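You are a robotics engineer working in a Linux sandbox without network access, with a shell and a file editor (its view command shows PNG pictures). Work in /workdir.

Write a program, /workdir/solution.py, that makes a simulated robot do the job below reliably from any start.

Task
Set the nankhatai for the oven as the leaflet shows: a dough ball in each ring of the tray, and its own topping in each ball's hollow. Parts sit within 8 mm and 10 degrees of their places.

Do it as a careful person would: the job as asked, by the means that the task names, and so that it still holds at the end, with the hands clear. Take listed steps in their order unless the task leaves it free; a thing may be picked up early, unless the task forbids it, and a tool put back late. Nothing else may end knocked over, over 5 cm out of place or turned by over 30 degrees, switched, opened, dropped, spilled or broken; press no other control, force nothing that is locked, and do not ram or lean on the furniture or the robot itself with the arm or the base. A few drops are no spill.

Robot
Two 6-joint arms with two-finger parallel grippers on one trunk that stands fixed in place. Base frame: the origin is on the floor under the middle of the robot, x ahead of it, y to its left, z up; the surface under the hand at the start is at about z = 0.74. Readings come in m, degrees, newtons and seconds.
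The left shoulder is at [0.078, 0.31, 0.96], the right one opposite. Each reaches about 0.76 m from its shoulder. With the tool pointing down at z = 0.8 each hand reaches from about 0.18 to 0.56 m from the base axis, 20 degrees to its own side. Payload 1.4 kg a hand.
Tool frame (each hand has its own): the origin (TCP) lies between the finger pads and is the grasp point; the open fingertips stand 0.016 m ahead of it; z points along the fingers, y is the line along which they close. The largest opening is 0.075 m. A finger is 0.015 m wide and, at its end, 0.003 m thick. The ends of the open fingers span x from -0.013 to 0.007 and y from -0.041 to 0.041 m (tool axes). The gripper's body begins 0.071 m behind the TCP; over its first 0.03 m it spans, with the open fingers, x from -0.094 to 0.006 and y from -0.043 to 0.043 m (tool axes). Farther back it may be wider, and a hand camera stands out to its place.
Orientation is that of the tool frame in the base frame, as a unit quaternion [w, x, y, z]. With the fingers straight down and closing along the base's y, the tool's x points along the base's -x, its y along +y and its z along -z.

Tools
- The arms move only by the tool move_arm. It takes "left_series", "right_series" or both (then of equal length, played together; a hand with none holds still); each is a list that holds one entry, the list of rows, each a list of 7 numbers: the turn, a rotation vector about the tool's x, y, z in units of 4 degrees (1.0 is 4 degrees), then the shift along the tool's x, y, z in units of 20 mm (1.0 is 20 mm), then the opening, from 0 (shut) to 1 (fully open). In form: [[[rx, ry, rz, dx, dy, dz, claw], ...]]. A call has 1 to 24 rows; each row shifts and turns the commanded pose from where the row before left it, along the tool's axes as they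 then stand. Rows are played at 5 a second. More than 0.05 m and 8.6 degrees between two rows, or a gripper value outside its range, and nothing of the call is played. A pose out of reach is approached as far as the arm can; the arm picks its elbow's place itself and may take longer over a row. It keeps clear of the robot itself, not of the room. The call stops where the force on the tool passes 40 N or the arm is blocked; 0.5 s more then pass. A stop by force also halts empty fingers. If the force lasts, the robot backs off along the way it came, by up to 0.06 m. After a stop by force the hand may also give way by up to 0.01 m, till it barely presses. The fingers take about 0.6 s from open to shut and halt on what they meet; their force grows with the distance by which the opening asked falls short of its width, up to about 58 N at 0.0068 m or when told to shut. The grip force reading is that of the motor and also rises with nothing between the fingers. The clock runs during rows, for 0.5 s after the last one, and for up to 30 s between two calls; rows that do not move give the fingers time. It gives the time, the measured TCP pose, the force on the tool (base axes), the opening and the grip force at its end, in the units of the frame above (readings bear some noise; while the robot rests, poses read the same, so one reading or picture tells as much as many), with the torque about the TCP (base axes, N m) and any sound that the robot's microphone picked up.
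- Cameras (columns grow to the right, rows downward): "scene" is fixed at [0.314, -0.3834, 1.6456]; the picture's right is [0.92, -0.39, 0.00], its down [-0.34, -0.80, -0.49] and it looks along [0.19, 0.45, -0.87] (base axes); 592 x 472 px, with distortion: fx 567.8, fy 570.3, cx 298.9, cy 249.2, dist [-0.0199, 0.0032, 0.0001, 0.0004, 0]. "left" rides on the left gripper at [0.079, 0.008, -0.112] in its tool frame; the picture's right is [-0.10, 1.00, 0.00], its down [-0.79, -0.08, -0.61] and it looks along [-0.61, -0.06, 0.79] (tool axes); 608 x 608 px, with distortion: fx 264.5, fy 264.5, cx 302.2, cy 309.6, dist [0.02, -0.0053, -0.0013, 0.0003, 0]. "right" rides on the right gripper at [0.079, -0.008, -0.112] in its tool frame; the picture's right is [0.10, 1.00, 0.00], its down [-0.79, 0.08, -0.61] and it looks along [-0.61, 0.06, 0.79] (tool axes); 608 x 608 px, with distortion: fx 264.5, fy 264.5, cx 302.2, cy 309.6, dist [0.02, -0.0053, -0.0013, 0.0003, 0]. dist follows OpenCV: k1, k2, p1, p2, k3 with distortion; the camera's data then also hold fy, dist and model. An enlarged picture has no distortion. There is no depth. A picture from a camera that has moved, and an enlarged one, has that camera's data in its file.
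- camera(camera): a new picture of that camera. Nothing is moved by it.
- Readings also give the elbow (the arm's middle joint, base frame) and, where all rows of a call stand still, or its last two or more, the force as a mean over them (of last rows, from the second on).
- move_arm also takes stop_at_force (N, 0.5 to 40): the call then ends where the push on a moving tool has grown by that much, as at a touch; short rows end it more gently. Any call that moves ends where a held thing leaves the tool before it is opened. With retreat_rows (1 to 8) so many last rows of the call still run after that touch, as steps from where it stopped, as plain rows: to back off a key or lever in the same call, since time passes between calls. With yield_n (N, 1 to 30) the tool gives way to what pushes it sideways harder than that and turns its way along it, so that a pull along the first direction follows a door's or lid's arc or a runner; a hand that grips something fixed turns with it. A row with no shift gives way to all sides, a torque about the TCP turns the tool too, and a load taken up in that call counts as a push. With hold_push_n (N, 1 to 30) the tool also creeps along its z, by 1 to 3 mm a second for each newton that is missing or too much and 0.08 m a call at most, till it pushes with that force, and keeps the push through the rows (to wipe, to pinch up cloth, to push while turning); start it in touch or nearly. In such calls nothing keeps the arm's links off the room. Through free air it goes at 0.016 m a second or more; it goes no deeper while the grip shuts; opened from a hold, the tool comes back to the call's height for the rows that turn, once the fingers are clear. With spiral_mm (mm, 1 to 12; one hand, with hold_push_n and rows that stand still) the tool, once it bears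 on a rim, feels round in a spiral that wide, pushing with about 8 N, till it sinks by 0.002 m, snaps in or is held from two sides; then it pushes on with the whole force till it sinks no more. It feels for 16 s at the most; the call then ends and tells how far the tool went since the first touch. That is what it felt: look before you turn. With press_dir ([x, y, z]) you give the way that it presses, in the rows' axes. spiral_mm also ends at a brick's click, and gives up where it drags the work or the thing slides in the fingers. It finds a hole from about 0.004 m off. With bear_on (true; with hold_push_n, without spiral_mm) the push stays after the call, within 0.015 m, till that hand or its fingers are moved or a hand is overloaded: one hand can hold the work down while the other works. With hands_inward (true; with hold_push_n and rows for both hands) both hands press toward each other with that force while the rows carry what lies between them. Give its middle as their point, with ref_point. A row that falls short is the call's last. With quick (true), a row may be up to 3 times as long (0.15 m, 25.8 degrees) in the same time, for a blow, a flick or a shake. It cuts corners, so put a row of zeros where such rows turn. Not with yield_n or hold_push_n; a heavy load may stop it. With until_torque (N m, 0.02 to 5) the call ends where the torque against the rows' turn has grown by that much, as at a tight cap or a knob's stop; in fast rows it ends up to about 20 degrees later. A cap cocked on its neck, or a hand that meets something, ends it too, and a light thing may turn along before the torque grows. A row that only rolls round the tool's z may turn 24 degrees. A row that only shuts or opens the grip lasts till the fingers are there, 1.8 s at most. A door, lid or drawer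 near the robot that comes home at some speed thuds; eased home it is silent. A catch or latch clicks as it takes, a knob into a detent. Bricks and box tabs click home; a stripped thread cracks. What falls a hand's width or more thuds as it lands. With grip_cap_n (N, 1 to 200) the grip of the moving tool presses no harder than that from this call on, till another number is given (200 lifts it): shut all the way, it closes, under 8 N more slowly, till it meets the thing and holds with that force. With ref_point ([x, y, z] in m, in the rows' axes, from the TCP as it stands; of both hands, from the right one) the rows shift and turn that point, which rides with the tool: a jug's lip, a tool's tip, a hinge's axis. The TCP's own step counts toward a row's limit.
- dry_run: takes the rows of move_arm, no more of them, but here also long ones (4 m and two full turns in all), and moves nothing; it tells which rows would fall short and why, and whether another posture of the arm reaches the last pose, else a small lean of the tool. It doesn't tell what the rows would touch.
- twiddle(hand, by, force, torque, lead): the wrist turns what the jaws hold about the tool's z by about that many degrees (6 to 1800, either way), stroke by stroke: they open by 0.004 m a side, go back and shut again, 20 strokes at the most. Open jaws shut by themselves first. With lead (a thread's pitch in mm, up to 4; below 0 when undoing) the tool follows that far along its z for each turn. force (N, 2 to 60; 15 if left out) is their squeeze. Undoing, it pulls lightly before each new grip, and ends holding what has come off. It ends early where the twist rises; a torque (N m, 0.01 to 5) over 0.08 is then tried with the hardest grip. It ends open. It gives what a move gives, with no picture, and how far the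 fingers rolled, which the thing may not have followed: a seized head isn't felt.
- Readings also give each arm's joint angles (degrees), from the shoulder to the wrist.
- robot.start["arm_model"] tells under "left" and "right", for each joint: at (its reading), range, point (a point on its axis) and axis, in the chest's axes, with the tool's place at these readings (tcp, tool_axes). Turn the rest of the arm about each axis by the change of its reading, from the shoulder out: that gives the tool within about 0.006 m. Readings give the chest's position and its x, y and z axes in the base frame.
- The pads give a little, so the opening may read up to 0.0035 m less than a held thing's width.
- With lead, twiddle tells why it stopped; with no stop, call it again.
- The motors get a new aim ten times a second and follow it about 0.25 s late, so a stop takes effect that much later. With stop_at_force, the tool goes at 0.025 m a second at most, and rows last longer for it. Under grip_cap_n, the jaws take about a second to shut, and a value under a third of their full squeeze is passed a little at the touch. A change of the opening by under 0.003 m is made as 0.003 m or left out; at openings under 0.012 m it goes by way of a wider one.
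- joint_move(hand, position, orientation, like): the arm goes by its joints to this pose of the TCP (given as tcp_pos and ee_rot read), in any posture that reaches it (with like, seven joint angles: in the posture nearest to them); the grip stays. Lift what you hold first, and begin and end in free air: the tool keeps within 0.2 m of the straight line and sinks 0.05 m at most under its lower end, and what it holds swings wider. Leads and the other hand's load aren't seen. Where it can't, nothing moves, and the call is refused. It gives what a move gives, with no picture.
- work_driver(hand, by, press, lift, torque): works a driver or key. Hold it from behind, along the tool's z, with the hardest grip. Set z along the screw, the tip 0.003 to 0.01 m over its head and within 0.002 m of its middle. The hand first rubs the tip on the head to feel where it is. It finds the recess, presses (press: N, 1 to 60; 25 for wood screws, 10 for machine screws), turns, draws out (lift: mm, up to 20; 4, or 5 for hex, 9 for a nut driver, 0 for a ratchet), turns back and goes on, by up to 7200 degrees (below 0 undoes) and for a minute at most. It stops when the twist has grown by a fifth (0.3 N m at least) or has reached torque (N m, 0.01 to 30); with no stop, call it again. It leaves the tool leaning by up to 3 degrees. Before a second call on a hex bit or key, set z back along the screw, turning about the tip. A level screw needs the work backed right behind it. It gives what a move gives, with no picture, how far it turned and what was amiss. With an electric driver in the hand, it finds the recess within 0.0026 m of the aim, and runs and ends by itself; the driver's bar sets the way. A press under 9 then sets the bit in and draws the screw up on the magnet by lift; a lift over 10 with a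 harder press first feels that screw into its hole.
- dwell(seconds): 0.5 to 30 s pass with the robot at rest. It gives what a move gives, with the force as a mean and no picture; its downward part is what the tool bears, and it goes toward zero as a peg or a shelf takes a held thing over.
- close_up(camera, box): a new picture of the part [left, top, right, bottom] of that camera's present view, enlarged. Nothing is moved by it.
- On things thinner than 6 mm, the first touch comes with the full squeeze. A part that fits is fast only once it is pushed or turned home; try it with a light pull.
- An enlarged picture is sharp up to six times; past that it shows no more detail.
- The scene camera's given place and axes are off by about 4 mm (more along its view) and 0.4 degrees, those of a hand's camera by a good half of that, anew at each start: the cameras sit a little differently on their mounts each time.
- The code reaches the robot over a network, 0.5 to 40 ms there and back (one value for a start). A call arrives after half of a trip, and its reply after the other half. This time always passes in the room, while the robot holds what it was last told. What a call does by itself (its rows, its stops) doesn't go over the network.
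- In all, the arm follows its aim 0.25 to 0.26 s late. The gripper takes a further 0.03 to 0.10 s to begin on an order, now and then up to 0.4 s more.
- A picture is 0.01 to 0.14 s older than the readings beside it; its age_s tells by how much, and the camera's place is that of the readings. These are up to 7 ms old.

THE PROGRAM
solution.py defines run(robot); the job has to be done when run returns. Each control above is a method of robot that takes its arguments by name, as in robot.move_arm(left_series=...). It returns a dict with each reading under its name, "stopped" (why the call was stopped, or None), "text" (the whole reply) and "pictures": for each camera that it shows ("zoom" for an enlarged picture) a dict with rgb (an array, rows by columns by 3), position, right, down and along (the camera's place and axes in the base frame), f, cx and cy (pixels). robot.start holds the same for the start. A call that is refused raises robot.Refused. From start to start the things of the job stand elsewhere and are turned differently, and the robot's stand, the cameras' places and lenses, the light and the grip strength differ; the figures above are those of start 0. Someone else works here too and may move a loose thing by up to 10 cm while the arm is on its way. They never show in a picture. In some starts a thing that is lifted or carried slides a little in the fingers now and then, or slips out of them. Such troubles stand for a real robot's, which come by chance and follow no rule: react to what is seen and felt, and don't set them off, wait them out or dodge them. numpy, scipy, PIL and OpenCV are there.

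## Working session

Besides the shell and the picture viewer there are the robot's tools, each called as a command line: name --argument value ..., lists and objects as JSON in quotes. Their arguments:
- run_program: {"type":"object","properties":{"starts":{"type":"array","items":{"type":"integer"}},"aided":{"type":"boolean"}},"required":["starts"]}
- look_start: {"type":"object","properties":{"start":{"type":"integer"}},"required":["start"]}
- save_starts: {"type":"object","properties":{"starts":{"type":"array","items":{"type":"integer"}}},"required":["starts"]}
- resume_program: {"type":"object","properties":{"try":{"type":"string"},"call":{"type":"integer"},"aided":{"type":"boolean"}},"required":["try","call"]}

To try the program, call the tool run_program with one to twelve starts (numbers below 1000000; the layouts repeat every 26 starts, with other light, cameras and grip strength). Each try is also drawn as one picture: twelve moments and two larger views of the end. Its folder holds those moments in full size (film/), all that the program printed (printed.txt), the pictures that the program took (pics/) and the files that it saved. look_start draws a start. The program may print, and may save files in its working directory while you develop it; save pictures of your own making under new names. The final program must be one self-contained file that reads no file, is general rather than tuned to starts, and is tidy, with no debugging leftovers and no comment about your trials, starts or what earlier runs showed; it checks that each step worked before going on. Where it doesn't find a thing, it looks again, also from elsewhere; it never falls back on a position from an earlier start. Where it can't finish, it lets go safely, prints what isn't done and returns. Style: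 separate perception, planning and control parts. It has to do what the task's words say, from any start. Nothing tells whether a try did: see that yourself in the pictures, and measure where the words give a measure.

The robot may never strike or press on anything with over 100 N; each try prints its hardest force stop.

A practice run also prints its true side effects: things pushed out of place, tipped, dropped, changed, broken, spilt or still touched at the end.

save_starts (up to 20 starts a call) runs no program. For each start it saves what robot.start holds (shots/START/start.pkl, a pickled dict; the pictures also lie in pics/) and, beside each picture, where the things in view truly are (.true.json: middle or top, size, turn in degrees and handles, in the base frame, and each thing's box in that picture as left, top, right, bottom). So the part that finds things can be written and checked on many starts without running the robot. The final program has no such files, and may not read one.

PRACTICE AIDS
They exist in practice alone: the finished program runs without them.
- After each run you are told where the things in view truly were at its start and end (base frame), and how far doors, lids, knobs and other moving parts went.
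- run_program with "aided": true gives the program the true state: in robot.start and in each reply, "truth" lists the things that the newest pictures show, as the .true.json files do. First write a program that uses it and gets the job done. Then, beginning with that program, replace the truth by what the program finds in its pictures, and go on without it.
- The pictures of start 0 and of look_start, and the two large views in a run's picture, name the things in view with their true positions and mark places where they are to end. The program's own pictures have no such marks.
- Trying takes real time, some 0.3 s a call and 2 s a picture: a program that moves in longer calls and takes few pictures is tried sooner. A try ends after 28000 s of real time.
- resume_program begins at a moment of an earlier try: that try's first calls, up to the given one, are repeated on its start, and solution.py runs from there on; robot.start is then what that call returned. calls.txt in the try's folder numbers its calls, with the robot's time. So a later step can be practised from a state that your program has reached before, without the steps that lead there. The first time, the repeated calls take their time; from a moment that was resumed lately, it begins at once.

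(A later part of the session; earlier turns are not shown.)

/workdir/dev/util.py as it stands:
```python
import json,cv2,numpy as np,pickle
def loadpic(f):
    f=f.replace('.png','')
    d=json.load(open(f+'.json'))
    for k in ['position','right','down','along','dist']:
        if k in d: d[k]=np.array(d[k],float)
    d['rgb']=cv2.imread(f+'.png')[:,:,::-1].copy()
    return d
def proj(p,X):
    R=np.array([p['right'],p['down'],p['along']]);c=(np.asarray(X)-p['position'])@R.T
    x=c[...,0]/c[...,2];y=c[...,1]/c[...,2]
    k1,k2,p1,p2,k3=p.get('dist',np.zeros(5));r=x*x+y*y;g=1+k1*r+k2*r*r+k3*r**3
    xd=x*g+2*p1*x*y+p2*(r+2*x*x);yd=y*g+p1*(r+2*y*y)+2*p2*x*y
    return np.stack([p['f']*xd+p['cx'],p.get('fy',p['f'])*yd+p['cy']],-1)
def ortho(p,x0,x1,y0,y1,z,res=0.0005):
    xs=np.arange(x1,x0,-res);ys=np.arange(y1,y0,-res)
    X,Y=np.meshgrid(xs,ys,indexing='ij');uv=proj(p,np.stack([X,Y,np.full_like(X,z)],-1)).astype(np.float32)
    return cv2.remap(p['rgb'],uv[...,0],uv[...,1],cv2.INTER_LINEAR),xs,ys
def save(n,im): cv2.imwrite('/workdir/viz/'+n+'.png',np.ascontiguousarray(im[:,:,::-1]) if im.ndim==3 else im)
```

```bash
cd /workdir; d=$(ls -d runs/* | tail -1); ls $d/pics | head -50; cat $d/calls.txt | cut -c1-200; grep -v right_ $d/printed.txt | cut -c1-1500
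```

```text
000_left.json
000_left.png
000_right.json
000_right.png
000_scene.json
000_scene.png
013_left.json
013_left.png
1 2.6 s move_arm
2 3.3 s move_arm
3 5.0 s move_arm
4 5.9 s move_arm
5 7.6 s move_arm
6 9.6 s move_arm
7 9.6 s dry_run
8 10.5 s joint_move
9 11.4 s move_arm
10 12.5 s dwell
11 12.5 s camera
T 1.5113508701324463 [-0.0018  0.0003  0.0015] [ 0.   -0.46 -0.11] []
clock: 2.6
left_tcp_pos: [0.4482, 0.2503, 0.9015]
left_ee_rot: [0.004, 0.001, 1.0, 0.0]
left_wrist_force: [-8.1, 1.3, -2.0]
left_ft_torque: [-0.02, -0.06, -0.05]
left_grip_width: 0.0751
left_grip_force: 0.0
left_joint angles: [6.6, 37.9, 0.0, 71.8, 69.8, 90.1, 6.4]
left_elbow: [0.241, 0.2787, 1.1681]
left joints allow a turn about the tool's z of: [130.0, -110.0]
chest position: [-0.0, 0.0, 0.9599]
chest axes: [[1.0, 0.0, 0.0], [0.0, 1.0, 0.0], [0.0, 0.0, 1.0]]
T 0.4488387107849121 [-0.0017  0.0002  0.0016] [ 0.   -0.46 -0.23] []
clock: 3.3
left_tcp_pos: [0.4483, 0.2502, 0.9016]
left_ee_rot: [0.004, 0.002, 1.0, 0.0]
left_wrist_force: [-4.7, 1.1, -0.5]
left_mean force: [-4.34, 0.62, -0.84]
left_ft_torque: [-0.01, -0.04, -0.02]
left_grip_width: 0.0751
left_grip_force: 0.0
left_joint angles: [6.6, 37.9, 0.0, 71.8, 69.8, 90.1, 6.4]
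left_elbow: [0.241, 0.2787, 1.1681]
left joints allow a turn about the tool's z of: [130.0, -110.0]
chest position: [-0.0, 0.0, 0.9599]
chest axes: [[1.0, 0.0, 0.0], [0.0, 1.0, 0.0], [0.0, 0.0, 1.0]]
T 1.1496155261993408 [0.0009 0.0006 0.0017] [-0.17 -0.32  0.55] []
clock: 5.0
left_tcp_pos: [0.4809, 0.1256, 0.8517]
left_ee_rot: [0.003, 0.169, 0.986, -0.001]
left_wrist_force: [-10.0, 3.5, -1.3]
left_ft_torque: [-0.03, -0.04, 0.09]
left_grip_width: 0.0751
left_grip_force: 0.1
left_joint angles: [22.2, 58.7, 0.0, 46.2, 74.7, 89.9, 2.7]
left_elbow: [0.2868, 0.2071, 1.0968]
left joints allow a turn about the tool's z of: [120.0, -120.0]
chest position: [-0.0, 0.0, 0.9599]
chest axes: [[1.0, 0.0, 0.0], [0.0, 1.0, 0.0], [0.0, 0.0, 1.0]]
T 0.603377103805542 [ 0.0029 -0.0008  0.0066] [-0.34 -0.64  0.55] []
clock: 5.9
left_tcp_pos: [0.4829, 0.1242, 0.8266]
left_ee_rot: [0.006, 0.169, 0.986, -0.002]
left_wrist_force: [2.2, -1.0, 2.3]
left_ft_torque: [-0.02, 0.03, 0.03]
left_grip_width: 0.0751
left_grip_force: 0.1
left_joint angles: [22.3, 59.8, 0.0, 49.7, 69.8, 89.9, 2.7]
left_elbow: [0.29, 0.2061, 1.0929]
left joints allow a turn about the tool's z of: [120.0, -120.0]
chest position: [-0.0, 0.0, 0.9599]
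chest axes: [[1.0, 0.0, 0.0], [0.0, 1.0, 0.0], [0.0, 0.0, 1.0]]
T 1.317657470703125 [-0.0002  0.0017 -0.0064] [0.3  0.75 0.51] []
clock: 7.6
left_tcp_pos: [0.4798, 0.1267, 0.8136]
left_ee_rot: [-0.007, 0.496, 0.868, -0.001]
left_wrist_force: [4.0, -2.7, -0.5]
left_ft_torque: [0.0, 0.04, 0.02]
left_grip_width: 0.0751
left_grip_force: 0.1
left_joint angles: [25.5, 58.4, 0.0, 55.5, 66.8, 89.9, -34.0]
left_elbow: [0.2809, 0.195, 1.0978]
left joints allow a turn about the tool's z of: [80.0, -160.0]
chest position: [-0.0, 0.0, 0.9599]
chest axes: [[1.0, 0.0, 0.0], [0.0, 1.0, 0.0], [0.0, 0.0, 1.0]]
T 1.1636977195739746 [-0.0008 -0.0009 -0.0058] [ 0.12  0.79 -0.48] []
clock: 9.6
left_tcp_pos: [0.5492, 0.1241, 0.8142]
left_ee_rot: [0.164, 0.175, 0.97, -0.031]
left_wrist_force: [4.2, -1.6, 0.1]
left_ft_torque: [-0.04, 0.03, -0.06]
left_grip_width: 0.0751
left_grip_force: 0.1
left_joint angles: [19.7, 55.0, 0.0, 61.6, 44.2, 89.6, -0.6]
left_elbow: [0.282, 0.2199, 1.1109]
left joints allow a turn about the tool's z of: [120.0, -120.0]
chest position: [-0.0, 0.0, 0.9599]
chest axes: [[1.0, 0.0, 0.0], [0.0, 1.0, 0.0], [0.0, 0.0, 1.0]]
0.12149763107299805 {'stopped': None, 'text': "left hand would fall short: row 2, 3, 4, 5, 6, 7 (row 2: the arm can't take that pose from this posture; short by 0.009 m and 0.0 degrees; no clear posture reaches the last pose from here)", 'left hand would fall short': "row 2, 3, 4, 5, 6, 7 (row 2: the arm can't take that pose from this posture; short by 0.009 m and 0.0 degrees; no clear posture reaches the last pose from here)", 'pictures': {}}
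0.8290233612060547 clock: 11.4
left_tcp_pos: [0.4483, 0.2509, 0.899]
left_ee_rot: [-0.004, 0.001, 1.0, 0.001]
left_wrist_force: [-2.0, 0.9, -0.8]
left_mean force: [-1.67, 0.36, -0.59]
left_ft_torque: [-0.01, -0.04, -0.01]
left_grip_width: 0.0381
left_grip_force: 0.0
left_joint angles: [6.5, 39.1, 0.0, 70.6, 70.8, 90.0, 6.3]
left_elbow: [0.245, 0.2792, 1.1649]
left joints allow a turn about the tool's z of: [130.0, -110.0]
chest position: [-0.0, 0.0, 0.9599]
chest axes: [[1.0, 0.0, 0.0], [0.0, 1.0, 0.0], [0.0, 0.0, 1.0]]
0.8130996227264404 taken dict_keys(['stopped', 'text', 'taken', 'pictures'])
```

```bash
cd /workdir; cat > dev/kin.py <<'E'
import numpy as np
from scipy.spatial.transform import Rotation as Rot
J=[0,1,3,4,5,6]
class Chain:
    def __init__(s,start,h):
        m=start['arm_model'][h];c=np.array(start['chest position']);A=np.array(start['chest axes']).T
        s.q0=np.radians(m['at'])[J];s.P=np.array(m['point'])[J]@A.T+c;s.W=np.array(m['axis'])[J]@A.T
        s.W/=np.linalg.norm(s.W,axis=1)[:,None]
        s.lim=np.radians(m['range'])[J]
        s.T0=np.eye(4);s.T0[:3,3]=A@np.array(m['tcp'])+c;s.T0[:3,:3]=Rot.from_matrix(A@np.array(m['tool_axes']).T).as_matrix()
    def fk(s,q,full=False):
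        T=np.eye(4);P=[];W=[]
        for i in range(6):
            P.append(T[:3,:3]@s.P[i]+T[:3,3]);W.append(T[:3,:3]@s.W[i])
            E=np.eye(4);E[:3,:3]=Rot.from_rotvec(s.W[i]*(q[i]-s.q0[i])).as_matrix();E[:3,3]=s.P[i]-E[:3,:3]@s.P[i];T=T@E
        T=T@s.T0
        return (T,np.array(P),np.array(W)) if full else T
    def ik(s,T,q):
        q=np.array(q,float)
        for it in range(60):
            F,P,W=s.fk(q,True);e=np.r_[T[:3,3]-F[:3,3],0.2*Rot.from_matrix(T[:3,:3]@F[:3,:3].T).as_rotvec()]
            if np.linalg.norm(e)<1e-5:break
            Jm=np.vstack([np.cross(W,F[:3,3]-P).T,0.2*W.T]);d=Jm.T@np.linalg.solve(Jm@Jm.T+1e-5*np.eye(6),e)
            q=np.clip(q+d*min(1,0.3/np.abs(d).max()),s.lim[:,0],s.lim[:,1])
        return q,np.linalg.norm(e)
def mk(p,yaw,tilt,roll=0):
    T=np.eye(4);T[:3,3]=p;T[:3,:3]=(Rot.from_euler('z',yaw,degrees=True)*Rot.from_euler('y',-tilt,degrees=True)*Rot.from_euler('x',roll,degrees=True)*Rot.from_quat([0,1,0,0])).as_matrix();return T
E
cat > dev/exp1.py <<'E'
import pickle
def pose(r,h):
    q=r[h+'_ee_rot'];T=np.eye(4);T[:3,3]=r[h+'_tcp_pos'];T[:3,:3]=Rot.from_quat([q[1],q[2],q[3],q[0]]).as_matrix();return T
def rows(T0,T1,claw,step=0.03,astep=7):
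    p0,p1=T0[:3,3],T1[:3,3];R0,R1=Rot.from_matrix(T0[:3,:3]),Rot.from_matrix(T1[:3,:3])
    n=int(max(1,np.ceil(np.linalg.norm(p1-p0)/step),np.ceil(np.degrees((R0.inv()*R1).magnitude())/astep)))
    rv=(R0.inv()*R1).as_rotvec()/n;out=[];R=R0
    for i in range(n):
        out.append(list(np.degrees(rv)/4)+list(R.inv().apply((p1-p0)/n)/0.02)+[claw]);R=R*Rot.from_rotvec(rv)
    return out
def run(robot):
    log=[];rng=np.random.default_rng(1)
    tray=[t for t in robot.start['truth'] if 'tray' in t['name']][0]['centre']
    cmd={h:pose(robot.start,h) for h in ('left','right')}
    def go(h,T,claw=1.0):
        R=rows(cmd[h],T,claw)
        for i in range(0,len(R),24): r=robot.move_arm(**{h+'_series':[R[i:i+24]]})
        cmd[h]=T;return r
    park={'left':mk([0.25,0.55,0.95],40,0),'right':mk([0.25,-0.5,0.95],-40,0)}
    for h in park: go(h,park[h])
    pic=robot.camera(camera='scene')['pictures']['scene']
    for h in ('left','right'):
        ch=Chain(robot.start,h);q=ch.q0;base=ch.P[0]
        n=0
        while n<30:
            p=np.array([tray[0]+rng.uniform(-0.16,0.07),tray[1]+rng.uniform(-0.13,0.13),rng.uniform(0.79,0.88)])
            az=np.degrees(np.arctan2(p[1]-base[1],p[0]-base[0]))
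            tilt=rng.uniform(-10,35);yaw=az+rng.uniform(-1,1)*(80 if tilt<12 else 20)
            T=mk(p,yaw,tilt,rng.uniform(-8,8))
            q1,e=ch.ik(T,ch.q0)
            if e>1e-4 or q1[2]<0.3: continue
            n+=1
            if n==1: go(h,mk([0.38,p[1]*0.3+base[1]*0.7,0.92],az,10))
            r=go(h,T);pic=robot.camera(camera=h)['pictures'][h]
            log.append(dict(h=h,cmd=T,r=r,pic=pic))
        go(h,mk([0.38,base[1],0.92],0,10));go(h,mk([0.33,base[1],0.85],0,0))
        for claw in (1.0,0.7,0.4,0.2,0.0):
            r=robot.move_arm(**{h+'_series':[[[0,0,0,0,0,0,claw]]*3]})
            log.append(dict(h=h,fing=claw,r=r,pic=robot.close_up(camera=h,box=[190,190,430,430])['pictures']['zoom']))
        go(h,park[h])
    pickle.dump((robot.start,log),open('log.pkl','wb'))
E
cat dev/kin.py dev/exp1.py > solution.py
```

```text
(no output)
```

run_program --starts '[1,2,10]' --aided true

```text
start 1: the program ran to its end; ended at 145 s after 151 calls; force stops 0; side effects: none; picture: runs/006_start1/film.png
truly, at the start (base frame, m): lined oven tray middle [0.532, 0.087, 0.746], turned -90.0 degrees; cardamom dough ball middle [0.538, 0.388, 0.756], turned -93.0 degrees; whole almond middle [0.627, -0.129, 0.746], turned -72.0 degrees; cardamom dough ball middle [0.609, 0.311, 0.756], turned -93.0 degrees; whole almond middle [0.462, -0.116, 0.752], turned 84.0 degrees; cardamom dough ball middle [0.468, 0.465, 0.756], turned -93.0 degrees; whole almond middle [0.423, -0.157, 0.744], turned 96.0 degrees; rose dough ball middle [0.462, 0.283, 0.756], turned -165.0 degrees; candied cherry middle [0.437, -0.192, 0.755], turned -11.0 degrees; rose dough ball middle [0.542, 0.462, 0.756], turned -93.0 degrees; candied cherry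 middle [0.435, -0.239, 0.755], turned 5.0 degrees; rose dough ball middle [0.626, 0.394, 0.756], turned -87.0 degrees; candied cherry middle [0.511, -0.276, 0.755], turned 30.0 degrees; cocoa dough ball middle [0.615, 0.459, 0.756], turned -93.0 degrees; pistachio kernel middle [0.465, -0.295, 0.753], turned -55.0 degrees; cocoa dough ball middle [0.439, 0.404, 0.756], turned 19.0 degrees
truly, at the end (base frame, m): lined oven tray middle [0.532, 0.087, 0.746], turned -90.0 degrees; cardamom dough ball middle [0.538, 0.388, 0.756], turned -93.0 degrees; whole almond middle [0.627, -0.129, 0.746], turned -72.0 degrees; cardamom dough ball middle [0.609, 0.311, 0.756], turned -93.0 degrees; whole almond middle [0.462, -0.116, 0.752], turned 84.0 degrees; cardamom dough ball middle [0.468, 0.465, 0.756], turned -93.0 degrees; whole almond middle [0.423, -0.157, 0.744], turned 96.0 degrees; rose dough ball middle [0.462, 0.283, 0.756], turned -165.0 degrees; candied cherry middle [0.437, -0.192, 0.755], turned -11.0 degrees; rose dough ball middle [0.542, 0.462, 0.756], turned -93.0 degrees; candied cherry middle [0.435, -0.239, 0.755], turned 5.0 degrees; rose dough ball middle [0.626, 0.394, 0.756], turned -87.0 degrees; candied cherry middle [0.511, -0.276, 0.755], turned 30.0 degrees; cocoa dough ball middle [0.615, 0.459, 0.756], turned -93.0 degrees; pistachio kernel middle [0.465, -0.295, 0.753], turned -55.0 degrees; cocoa dough ball middle [0.439, 0.404, 0.756], turned 19.0 degrees

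start 2: the program ran to its end; ended at 145 s after 151 calls; force stops 0; side effects: none; picture: runs/006_start2/film.png
truly, at the start (base frame, m): lined oven tray middle [0.549, 0.034, 0.746], turned -84.0 degrees; cardamom dough ball middle [0.533, 0.343, 0.756], turned -92.0 degrees; whole almond middle [0.576, -0.149, 0.749], turned -132.0 degrees; cardamom dough ball middle [0.636, 0.237, 0.756], turned -33.0 degrees; whole almond middle [0.459, -0.345, 0.752], turned -107.0 degrees; cardamom dough ball middle [0.463, 0.42, 0.756], turned -92.0 degrees; whole almond middle [0.609, -0.215, 0.752], turned -18.0 degrees; rose dough ball middle [0.464, 0.254, 0.756], turned 167.0 degrees; candied cherry middle [0.399, -0.248, 0.747], turned 70.0 degrees; rose dough ball middle [0.537, 0.417, 0.756], turned -92.0 degrees; candied cherry middle [0.571, -0.203, 0.755], turned -46.0 degrees; rose dough ball middle [0.625, 0.327, 0.756], turned 38.0 degrees; candied cherry middle [0.392, -0.19, 0.749], turned -101.0 degrees; cocoa dough ball middle [0.611, 0.414, 0.756], turned -92.0 degrees; pistachio kernel middle [0.489, -0.167, 0.753], turned -23.0 degrees; cocoa dough ball middle [0.438, 0.354, 0.756], turned 89.0 degrees
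truly, at the end (base frame, m): lined oven tray middle [0.549, 0.034, 0.746], turned -84.0 degrees; cardamom dough ball middle [0.533, 0.343, 0.756], turned -92.0 degrees; whole almond middle [0.576, -0.149, 0.749], turned -132.0 degrees; cardamom dough ball middle [0.636, 0.237, 0.756], turned -33.0 degrees; whole almond middle [0.459, -0.345, 0.752], turned -107.0 degrees; cardamom dough ball middle [0.463, 0.42, 0.756], turned -92.0 degrees; whole almond middle [0.609, -0.215, 0.752], turned -18.0 degrees; rose dough ball middle [0.464, 0.254, 0.756], turned 167.0 degrees; candied cherry middle [0.399, -0.248, 0.747], turned 70.0 degrees; rose dough ball middle [0.537, 0.417, 0.756], turned -92.0 degrees; candied cherry middle [0.571, -0.203, 0.755], turned -46.0 degrees; rose dough ball middle [0.625, 0.327, 0.756], turned 38.0 degrees; candied cherry middle [0.392, -0.19, 0.749], turned -101.0 degrees; cocoa dough ball middle [0.611, 0.414, 0.756], turned -92.0 degrees; pistachio kernel middle [0.489, -0.167, 0.753], turned -23.0 degrees; cocoa dough ball middle [0.438, 0.354, 0.756], turned 89.0 degrees

start 10: the program ran to its end; ended at 150 s after 151 calls; force stops 0; side effects: none; picture: runs/006_start10/film.png
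truly, at the start (base frame, m): lined oven tray middle [0.531, 0.072, 0.746], turned -90.0 degrees; cardamom dough ball middle [0.524, 0.389, 0.756], turned -15.0 degrees; whole almond middle [0.617, -0.206, 0.752], turned -37.0 degrees; cardamom dough ball middle [0.599, 0.268, 0.756], turned -146.0 degrees; whole almond middle [0.542, -0.204, 0.752], turned -39.0 degrees; cardamom dough ball middle [0.422, 0.469, 0.756], turned 167.0 degrees; whole almond middle [0.446, -0.301, 0.746], turned 2.0 degrees; rose dough ball middle [0.428, 0.267, 0.756], turned 5.0 degrees; candied cherry middle [0.467, -0.175, 0.755], turned -69.0 degrees; rose dough ball middle [0.521, 0.463, 0.756], turned -135.0 degrees; candied cherry middle [0.394, -0.227, 0.747], turned 90.0 degrees; rose dough ball middle [0.598, 0.39, 0.756], turned -90.0 degrees; candied cherry middle [0.641, -0.157, 0.747], turned 62.0 degrees; cocoa dough ball middle [0.648, 0.473, 0.756], turned 138.0 degrees; pistachio kernel middle [0.607, -0.28, 0.753], turned -82.0 degrees; cocoa dough ball middle [0.461, 0.37, 0.756], turned -90.0 degrees
truly, at the end (base frame, m): lined oven tray middle [0.531, 0.072, 0.746], turned -90.0 degrees; cardamom dough ball middle [0.524, 0.389, 0.756], turned -15.0 degrees; whole almond middle [0.617, -0.206, 0.752], turned -37.0 degrees; cardamom dough ball middle [0.599, 0.268, 0.756], turned -146.0 degrees; whole almond middle [0.542, -0.204, 0.752], turned -39.0 degrees; cardamom dough ball middle [0.422, 0.469, 0.756], turned 167.0 degrees; whole almond middle [0.446, -0.301, 0.746], turned 2.0 degrees; rose dough ball middle [0.428, 0.267, 0.756], turned 5.0 degrees; candied cherry middle [0.467, -0.175, 0.755], turned -69.0 degrees; rose dough ball middle [0.521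, 0.463, 0.756], turned -135.0 degrees; candied cherry middle [0.394, -0.227, 0.747], turned 90.0 degrees; rose dough ball middle [0.598, 0.39, 0.756], turned -90.0 degrees; candied cherry middle [0.641, -0.157, 0.747], turned 62.0 degrees; cocoa dough ball middle [0.648, 0.473, 0.756], turned 138.0 degrees; pistachio kernel middle [0.607, -0.28, 0.753], turned -82.0 degrees; cocoa dough ball middle [0.461, 0.37, 0.756], turned -90.0 degrees
```

```bash
cd /workdir; ls runs; ls runs/*start1 
```

```text
002_start1
004_start2
005_start0
006_start1
006_start10
006_start2
runs/002_start1:
pics

runs/006_start1:
calls.txt
film
film.png
log.pkl
pics
printed.txt
solution.py
```

```bash
cd /workdir/dev; cat > v1.py <<'E'
from util import *
st,log=pickle.load(open('../runs/006_start1/log.pkl','rb'))
L=[l for l in log if 'cmd' in l]
ims=[cv2.resize(l['pic']['rgb'],(440,440),interpolation=cv2.INTER_AREA) for l in L[:4]+L[30:34]]
save('a',np.vstack([np.hstack(ims[:4]),np.hstack(ims[4:])]))
F=[l for l in log if 'fing' in l]
print([l['r'][l['h']+'_grip_width'] for l in F])
ims=[F[i]['pic']['rgb'] for i in (0,2,4,5,8,9)]
save('b',np.vstack([np.hstack(ims[:3]),np.hstack(ims[3:])]))
E
python3 v1.py
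```

```text
[0.0751, 0.0529, 0.03, 0.0151, 0.0, 0.0751, 0.0529, 0.03, 0.0151, 0.0]
```

View /workdir/viz/a.png

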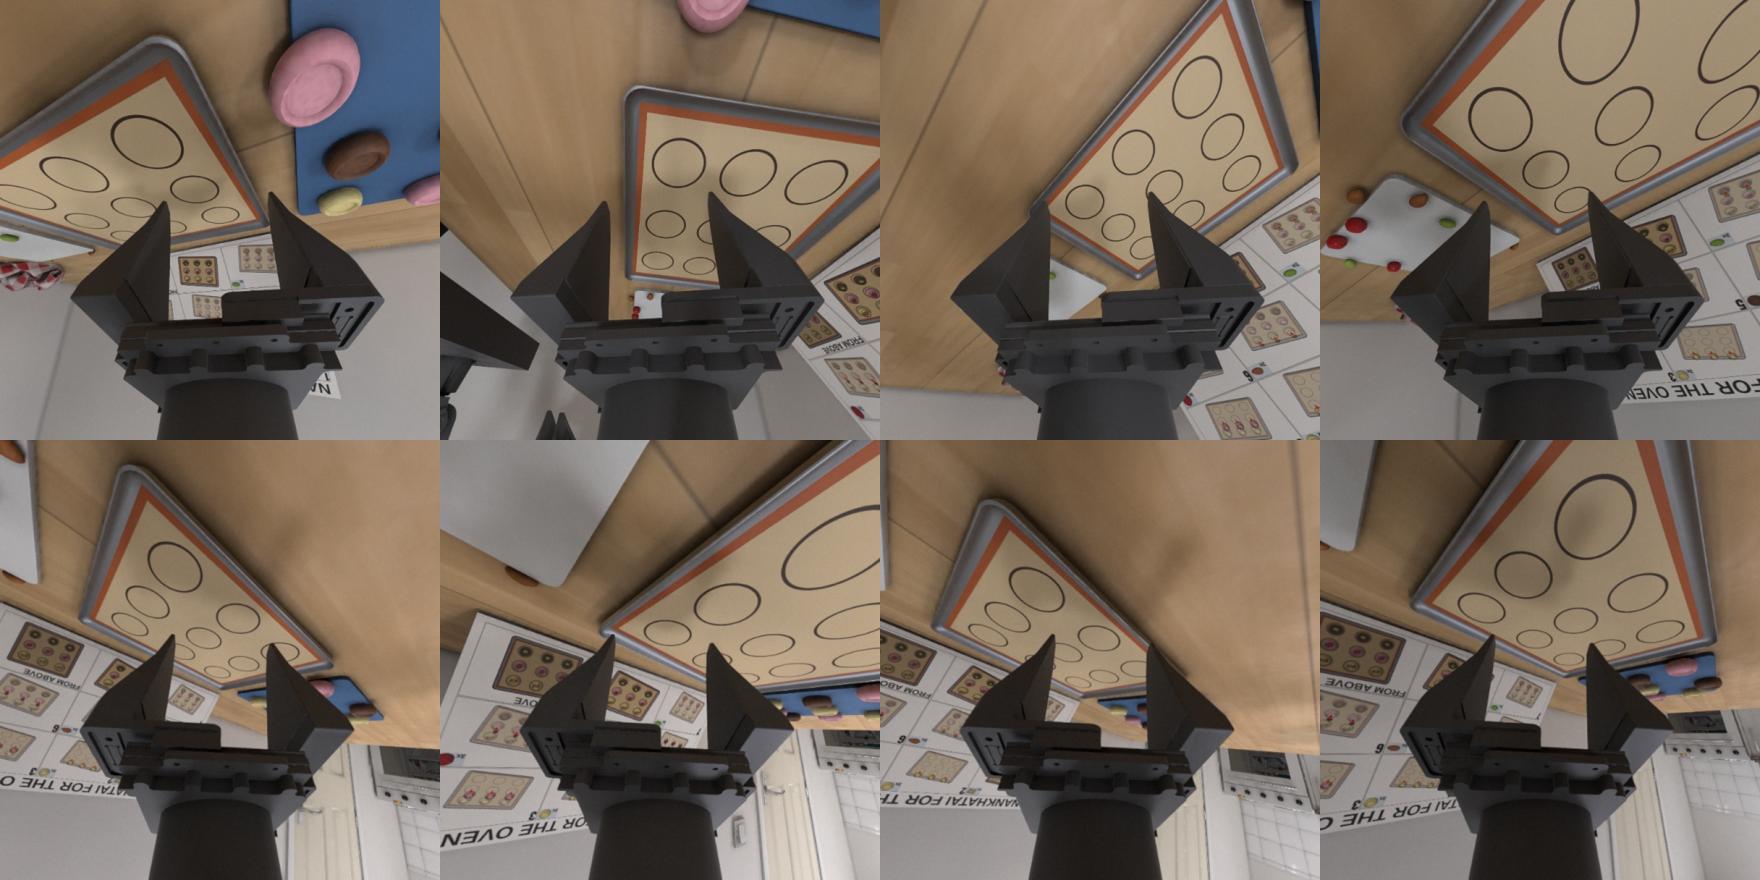

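View /workdir/viz/b.png

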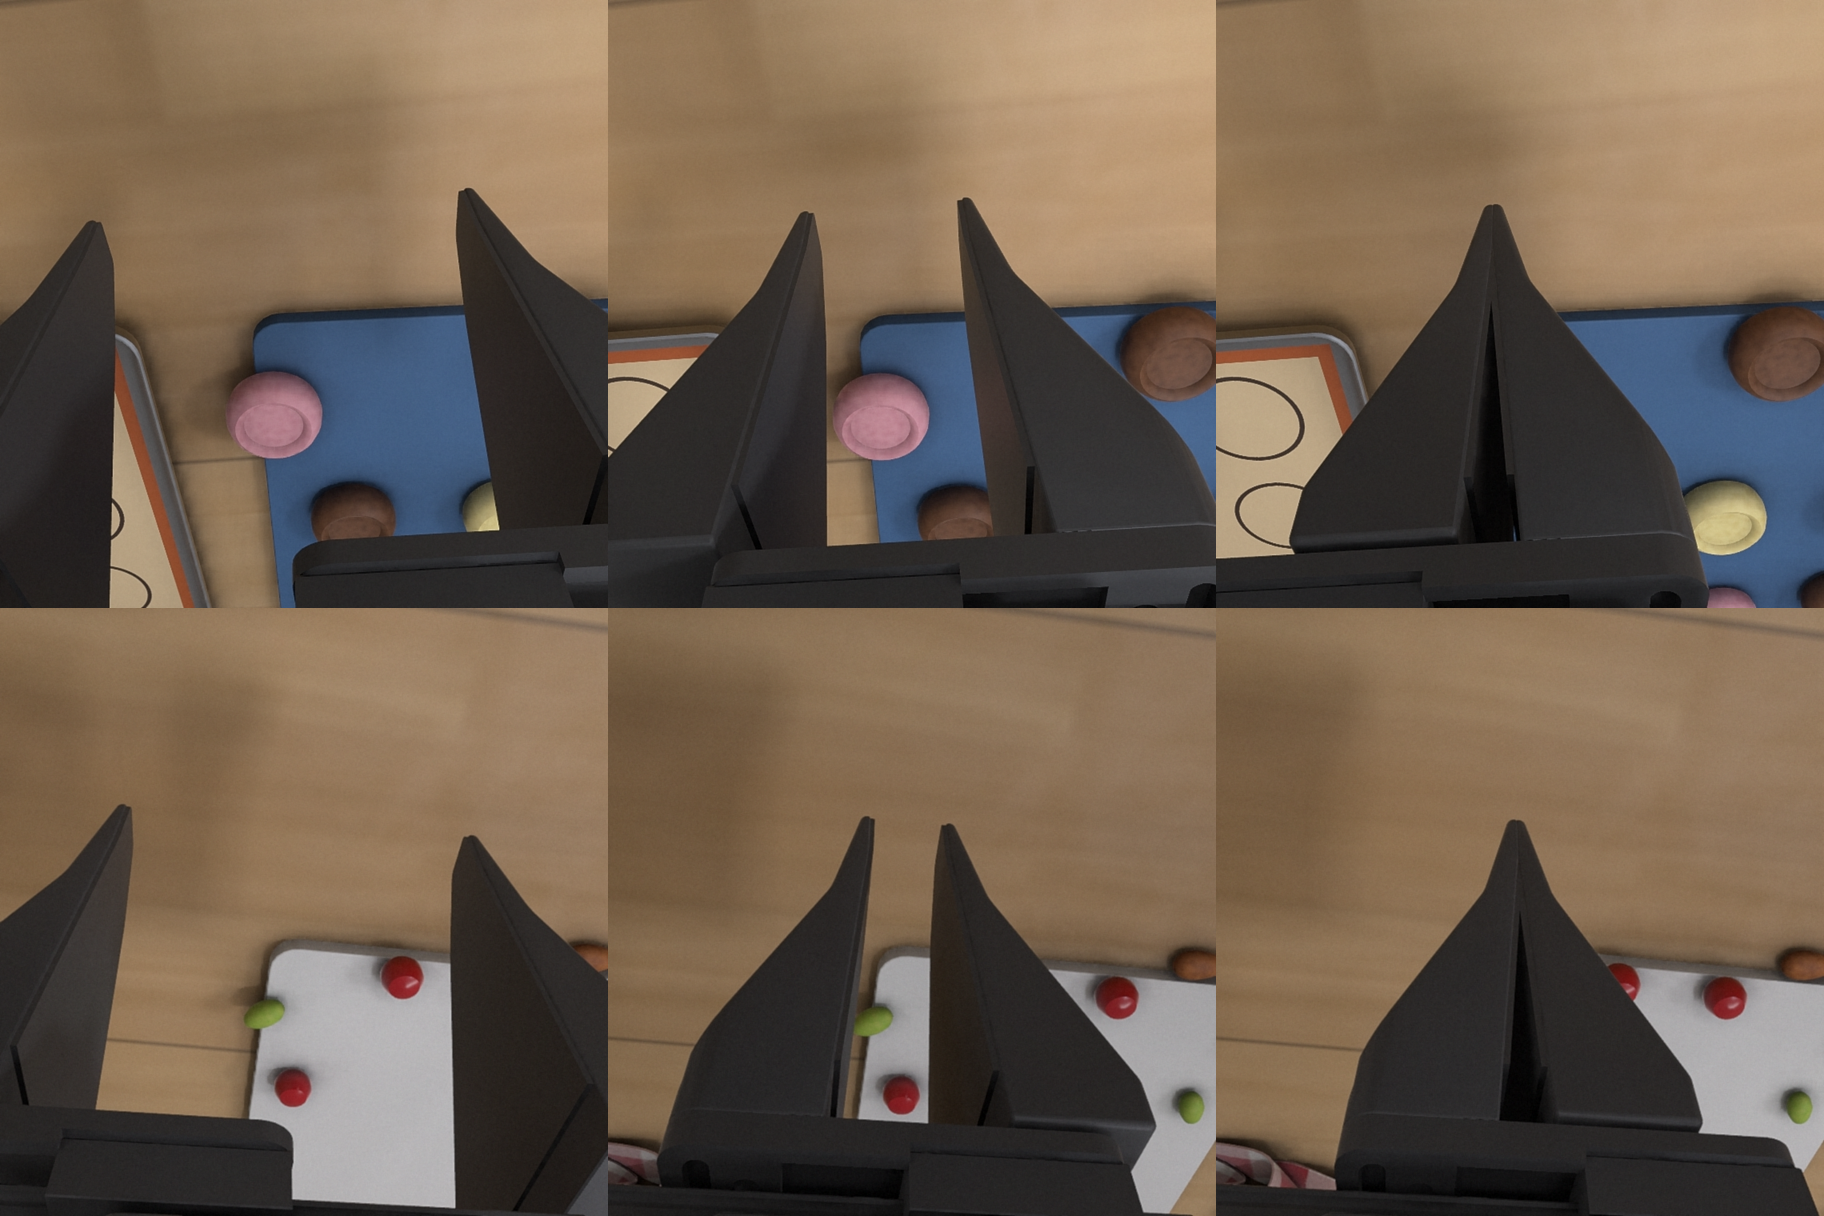

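```bash
cd /workdir/dev; cat > pnp.py <<'E'
from util import *
from kin import *
from scipy.optimize import least_squares
def rays(p,uv):
    K=np.array([[p['f'],0,p['cx']],[0,p.get('fy',p['f']),p['cy']],[0,0,1]])
    n=cv2.undistortPointsIter(np.asarray(uv,float).reshape(-1,1,2),K,np.array(p.get('dist',np.zeros(5)),float),None,None,(3,20,1e-9)).reshape(-1,2)
    return np.c_[n,np.ones(len(n))]
def camT(p):
    T=np.eye(4);T[:3,:3]=Rot.from_matrix(np.array([p['right'],p['down'],p['along']]).T).as_matrix();T[:3,3]=p['position'];return T
def hit(T,r,z):
    d=r@T[:3,:3].T;t=(z-T[2,3])/d[:,2];return T[:3,3]+d*t[:,None],t
def rings(c,yaw,a=0.085,b=0.068):
    y=np.radians(yaw);u=np.array([np.cos(y),np.sin(y)]);v=np.array([-np.sin(y),np.cos(y)])
    return np.array([np.array(c[:2])+i*a*u+j*b*v for j in (1,0,-1) for i in (-1,0,1)])
def ringpix(p,T,z):
    rgb=p['rgb'];g=rgb[...,0].astype(np.float32)
    cl=cv2.morphologyEx(rgb,cv2.MORPH_CLOSE,cv2.getStructuringElement(cv2.MORPH_ELLIPSE,(13,13))).astype(np.float32)
    m=((g<0.72*cl[...,0])&(cl[...,0]>cl[...,2]*1.2)&(cl[...,0]<cl[...,1]*1.35)&(cl[...,0]>70)).astype(np.uint8)
    n,l,st,c=cv2.connectedComponentsWithStats(m);out=[]
    for i in range(1,n):
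        if st[i,4]<40: continue
        r,cc=np.nonzero(l==i);R=rays(p,np.c_[cc,r]);X,t=hit(T,R,z)
        if t.min()<=0 or t.max()>0.6: continue
        A=np.c_[2*X[:,:2],np.ones(len(X))];s=np.linalg.lstsq(A,(X[:,:2]**2).sum(1),rcond=None)[0];rad=np.sqrt(s[2]+s[0]**2+s[1]**2)
        d=np.linalg.norm(X[:,:2]-s[:2],axis=1);span=1-np.linalg.norm(((X[:,:2]-s[:2])/d[:,None]).mean(0))
        if 0.017<rad<0.036 and d.std()<0.13*rad and span>0.3: out.append((s[:2],R,1-g[r,cc]/cl[r,cc,0]))
    return out
def dT(T,x):
    U=T.copy();U[:3,:3]=Rot.from_rotvec(x[3:]).as_matrix()@T[:3,:3];U[:3,3]+=x[:3];return U
def solve(p,C,z,T=None,rad=0.025):
    T=camT(p) if T is None else T
    o=ringpix(p,T,z)
    if len(o)<3: return None
    ce=np.array([a[0] for a in o]);best=None
    near=np.argmin(np.linalg.norm(ce-T[:2,3],axis=1))
    for k in np.argsort(np.linalg.norm(C-ce[near],axis=1))[:3]:
        sh=C[k]-ce[near];idx=np.argmin(np.linalg.norm((ce+sh)[:,None]-C[None],axis=2),1)
        R=np.vstack([a[1][::2] for a in o]);tc=np.vstack([np.tile(C[i],(len(a[1][::2]),1)) for a,i in zip(o,idx)])
        def f(x):
            X,t=hit(dT(T,x),R,z);return (np.linalg.norm(X[:,:2]-tc,axis=1)-rad)*1000
        s=least_squares(f,np.r_[sh,0,0,0,0],loss='soft_l1',x_scale=[1,1,1,5,5,5]);rms=np.sqrt(np.mean(s.fun**2))
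        sc=rms+np.linalg.norm(s.x[:3])*5
        if best is None or sc<best[0]: best=(sc,dT(T,s.x),rms,len(o))
    return best[1:]
if __name__=='__main__':
  import sys
  for s in (1,2,10):
    st,log=pickle.load(open(f'../runs/006_start{s}/log.pkl','rb'));tr=[t for t in st['truth'] if 'tray' in t['name']][0];C=rings(tr['centre'],tr['yaw'])
    out=[]
    for l in log:
        if 'cmd' not in l: continue
        b=solve(l['pic'],C,0.742);T=camT(l['pic']);h=l['h']
        l['fit']=b
        if b is None: continue
        if s==1: print(h[0],np.array(l['r'][h+'_joint angles'])[J],b[2],round(b[1],2),((b[0][:3,3]-T[:3,3])*1000).round(1),np.degrees(Rot.from_matrix(b[0][:3,:3]@T[:3,:3].T).as_rotvec()).round(2))
    for l in log: l['pic'].pop('rgb')
    pickle.dump((st,log),open(f'cal{s}.pkl','wb'))
E
time python3 pnp.py
```

```text
l [ 10.5  29.2 112.5   5.5  83.9  -7.7] 6 0.69 [ 9.   2.5 -3.2] [1.61 4.27 1.01]
l [ 20.5  38.2  89.2  47.8  79.9 -57.2] 7 0.72 [ 8.2  1.8 -3.6] [2.45 3.52 0.67]
l [40.1 52.8 55.5 68.4 97.4  0.2] 9 0.98 [16.4  6.3 -2.3] [3.89 2.43 0.3 ]
l [38.6 52.1 62.8 42.3 99.3  6.1] 8 0.73 [13.   7.3 -4.9] [4.1  3.   0.26]
l [31.7 48.5 73.1 67.4 93.  21.1] 3 0.71 [16.2  3.6 -1.6] [3.58 2.92 0.1 ]
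l [ 21.7  15.6 119.1  20.3  90.2  -9.9] 4 1.33 [ 9.1  2.  -0.1] [3.03 4.01 0.72]
l [43.1 32.6 89.3 29.6 96.7 14. ] 8 0.71 [15.3  9.7 -5.8] [4.34 2.41 0.65]
l [42.1 44.7 71.7 40.3 91.8 12.4] 6 0.7 [14.3  7.1 -5.7] [4.32 2.38 0.45]
l [ 23.5  16.5 117.8  14.4  80.7 -13.7] 8 0.92 [ 9.7  2.5 -4.3] [2.95 3.77 0.86]
l [ 27.5  21.5 116.3  19.1  91.    5. ] 4 0.91 [12.5  6.1 -3. ] [3.2  3.26 0.5 ]
l [15.2 52.2 56.1 65.5 87.2 -8.5] 8 0.71 [ 9.5  1.9 -2.8] [2.3  4.3  0.31]
l [ 42.6  49.9  69.5  56.1  88.9 -27.4] 6 0.7 [14.2  4.9 -2. ] [4.14 2.33 0.35]
l [16.9 57.7 45.9 52.2 98.7  4.9] 5 0.7 [ 8.2  4.7 -4.2] [2.27 4.16 0.47]
l [16.  36.4 97.3 22.1 84.1 -0.9] 8 0.81 [18.2  0.4  1.8] [1.82 2.49 0.6 ]
l [ 24.   63.5  45.7  41.8  86.4 -12.8] 5 0.69 [  4.    8.9 -10. ] [3.41 4.96 0.83]
l [ 36.9  30.3 109.4  12.7  96.7  -1.7] 7 0.71 [16.   7.3 -3.6] [3.65 2.69 0.46]
l [ 23.   59.9  45.4  67.6  95.6 -13.4] 8 0.89 [ 4.7  5.4 -8.4] [3.52 5.87 0.29]
l [11.4 29.4 95.5 49.5 90.4 19.5] 8 0.78 [11.6  2.3 -1.8] [1.86 4.13 0.23]
l [26.4 45.8 82.6 38.6 90.4 17.2] 7 0.69 [13.7  6.7 -2.2] [3.12 3.54 0.65]
l [ 22.3  49.6  74.2  28.4  75.9 -19.3] 8 0.93 [ 9.   2.6 -3.4] [2.92 3.82 0.6 ]
l [ 20.9  43.2  89.2  38.7  85.7 -19.8] 6 0.71 [11.3  1.6 -1.9] [2.56 3.87 0.24]
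l [37.9 46.3 69.7 59.4 96.  44.4] 7 0.93 [16.5 10.  -6.1] [3.94 2.66 0.42]
l [ 17.1  12.9 126.   17.   93.    2.6] 4 0.71 [ 9.5  2.8 -3.3] [2.32 3.84 0.68]
l [ 44.8  33.2  90.5  38.9  94.  -10.6] 9 0.77 [15.2  6.8 -3.4] [4.22 2.19 0.6 ]
l [ 28.   31.1 108.1  20.4  79.8 -11.4] 6 0.83 [11.4  3.9 -2.4] [3.43 3.3  0.58]
l [45.5 40.2 89.1 36.2 97.   0.5] 7 0.7 [15.8  8.7 -3.9] [4.12 1.97 0.45]
l [13.1 49.  65.9 35.1 90.1 14. ] 5 0.7 [ 9.7  4.4 -4.3] [1.98 4.22 0.58]
l [ 34.4  38.1  96.6  29.8  83.1 -10.4] 7 0.7 [12.8  6.1 -3.2] [3.89 3.02 0.68]
l [37.  44.7 69.9 45.1 83.   1. ] 6 0.79 [14.4  7.1 -3.5] [4.14 2.73 0.68]
l [ 24.2  52.6  67.2  64.   80.9 -75.1] 8 0.75 [ 8.6  0.3 -2.9] [2.42 2.68 0.17]
r [ 48.3  43.4  80.9  27.8 102.3   9.2] 6 0.98 [  8.1 -16.    1.2] [-3.8   1.6   1.21]
r [28.5 55.2 68.  23.  87.2 -8.4] 5 0.67 [  4.1 -11.9   0.9] [-2.76  2.49  0.87]
r [49.2 41.8 88.5 21.3 99.5  5.3] 4 0.67 [  7.6 -16.3   0.5] [-3.76  1.53  1.11]
r [34.5 50.3 70.3 26.6 85.1 -5.4] 8 0.75 [  5.3 -13.3   0.2] [-3.12  2.09  0.91]
r [ 47.7  40.2  92.7  41.7  96.  -69.5] 5 0.67 [14.6 -6.   3.1] [-3.42  1.69  1.05]
r [31.5 55.9 50.  46.3 93.4 11.2] 9 0.68 [  2.4 -11.1   1.1] [-2.74  2.3   1.41]
r [41.2 50.4 66.4 50.1 89.6  0.8] 6 1.47 [  8.4 -11.5   5. ] [-3.61  1.85  1.15]
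r [52.6 59.1 55.9 33.8 92.9  0.6] 5 0.68 [  9.  -17.2  -0.3] [-3.97  1.25  0.94]
r [49.9 57.1 56.7 48.8 97.8  1.8] 7 0.69 [  7.9 -13.2   1.9] [-3.87  1.59  1.36]
r [ 26.3  63.1  35.5  56.   79.4 -17.1] 7 0.68 [  0.3 -12.8  -5.6] [-3.29  3.96  1.04]
r [46.1 53.4 62.5 46.  88.1  3.5] 6 0.68 [  9.  -14.8   2.7] [-3.48  1.69  1.22]
r [41.6 52.8 61.8 54.8 93.6 56.3] 8 0.82 [  2.2 -11.3  -1.4] [-3.12  1.92  1.52]
r [48.9 58.6 51.3 53.6 99.6 12.1] 7 0.69 [  7.  -14.9   3.6] [-3.8   1.75  0.89]
r [46.7 59.3 53.7 32.3 96.5  4.7] 8 0.68 [  5.2 -14.8  -0. ] [-3.74  1.51  1.07]
r [ 45.4  31.8  88.5  36.4  92.4 -11.3] 6 1.03 [  8.9 -12.4   3. ] [-3.5   1.68  1.27]
r [48.8 52.5 68.1 43.7 95.2 -1.1] 5 0.69 [ 10.2 -14.8   4.3] [-3.46  1.34  1.29]
r [41.5 40.5 87.9 38.  84.9  2.8] 3 0.67 [  8.5 -11.9   5.6] [-3.44  1.68  1.17]
r [ 48.8  43.7  74.3  29.7  88.1 -11.9] 8 0.68 [  9.  -15.8   0.3] [-3.81  1.38  0.74]
r [48.7 42.2 87.8 28.1 99.5  7.6] 3 1.41 [  7.6 -13.6   2.8] [-3.75  1.66  1.16]
r [ 47.7  62.1  41.6  66.8  87.7 -14.9] 8 1.08 [  9.5 -12.2   3.9] [-3.68  1.63  1.39]
r [30.5 53.  73.1 53.7 81.9 57.7] 6 0.7 [ 4.2 -7.7  1.8] [-2.62  2.29  1.46]
r [35.2 60.1 45.9 59.7 94.6  1.8] 6 0.69 [  6.6 -12.3   4.4] [-2.75  2.3   1.03]
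r [ 39.6  28.5 100.9  20.1 102.9  12.4] 4 0.69 [  7.9 -12.2   3.4] [-2.8   1.56  0.94]
r [ 34.   58.9  46.1  69.6  82.6 -11.3] 5 0.66 [  7.5 -10.1   4.1] [-3.09  2.5   1.37]
r [ 44.6  74.6  25.8  67.2  79.8 -13.4] 6 0.8 [  3.7 -21.1  -4.1] [-5.21  3.37  1.05]
r [40.1 63.1 33.8 76.4 89.9 31. ] 8 0.69 [  3.3 -11.4   1.4] [-3.14  1.96  1.62]
r [47.3 59.5 52.9 54.2 86.9 -4.3] 7 0.75 [ 10.6 -14.7   2.9] [-3.6   1.51  1.03]
r [ 38.8  42.8  80.4  25.1  87.1 -10. ] 6 0.82 [  5.9 -13.1   0.7] [-3.34  2.07  1.02]
r [50.7 60.4 44.1 45.3 90.5 11.4] 7 0.7 [  8.  -17.1  -1.4] [-3.7   1.2   1.09]
r [ 39.1  43.5  87.6  14.8  86.9 -14.5] 5 0.92 [  6.7 -14.8  -0.4] [-3.28  2.19  0.82]
real	0m16.592s
user	0m26.719s
sys	0m0.339s
```

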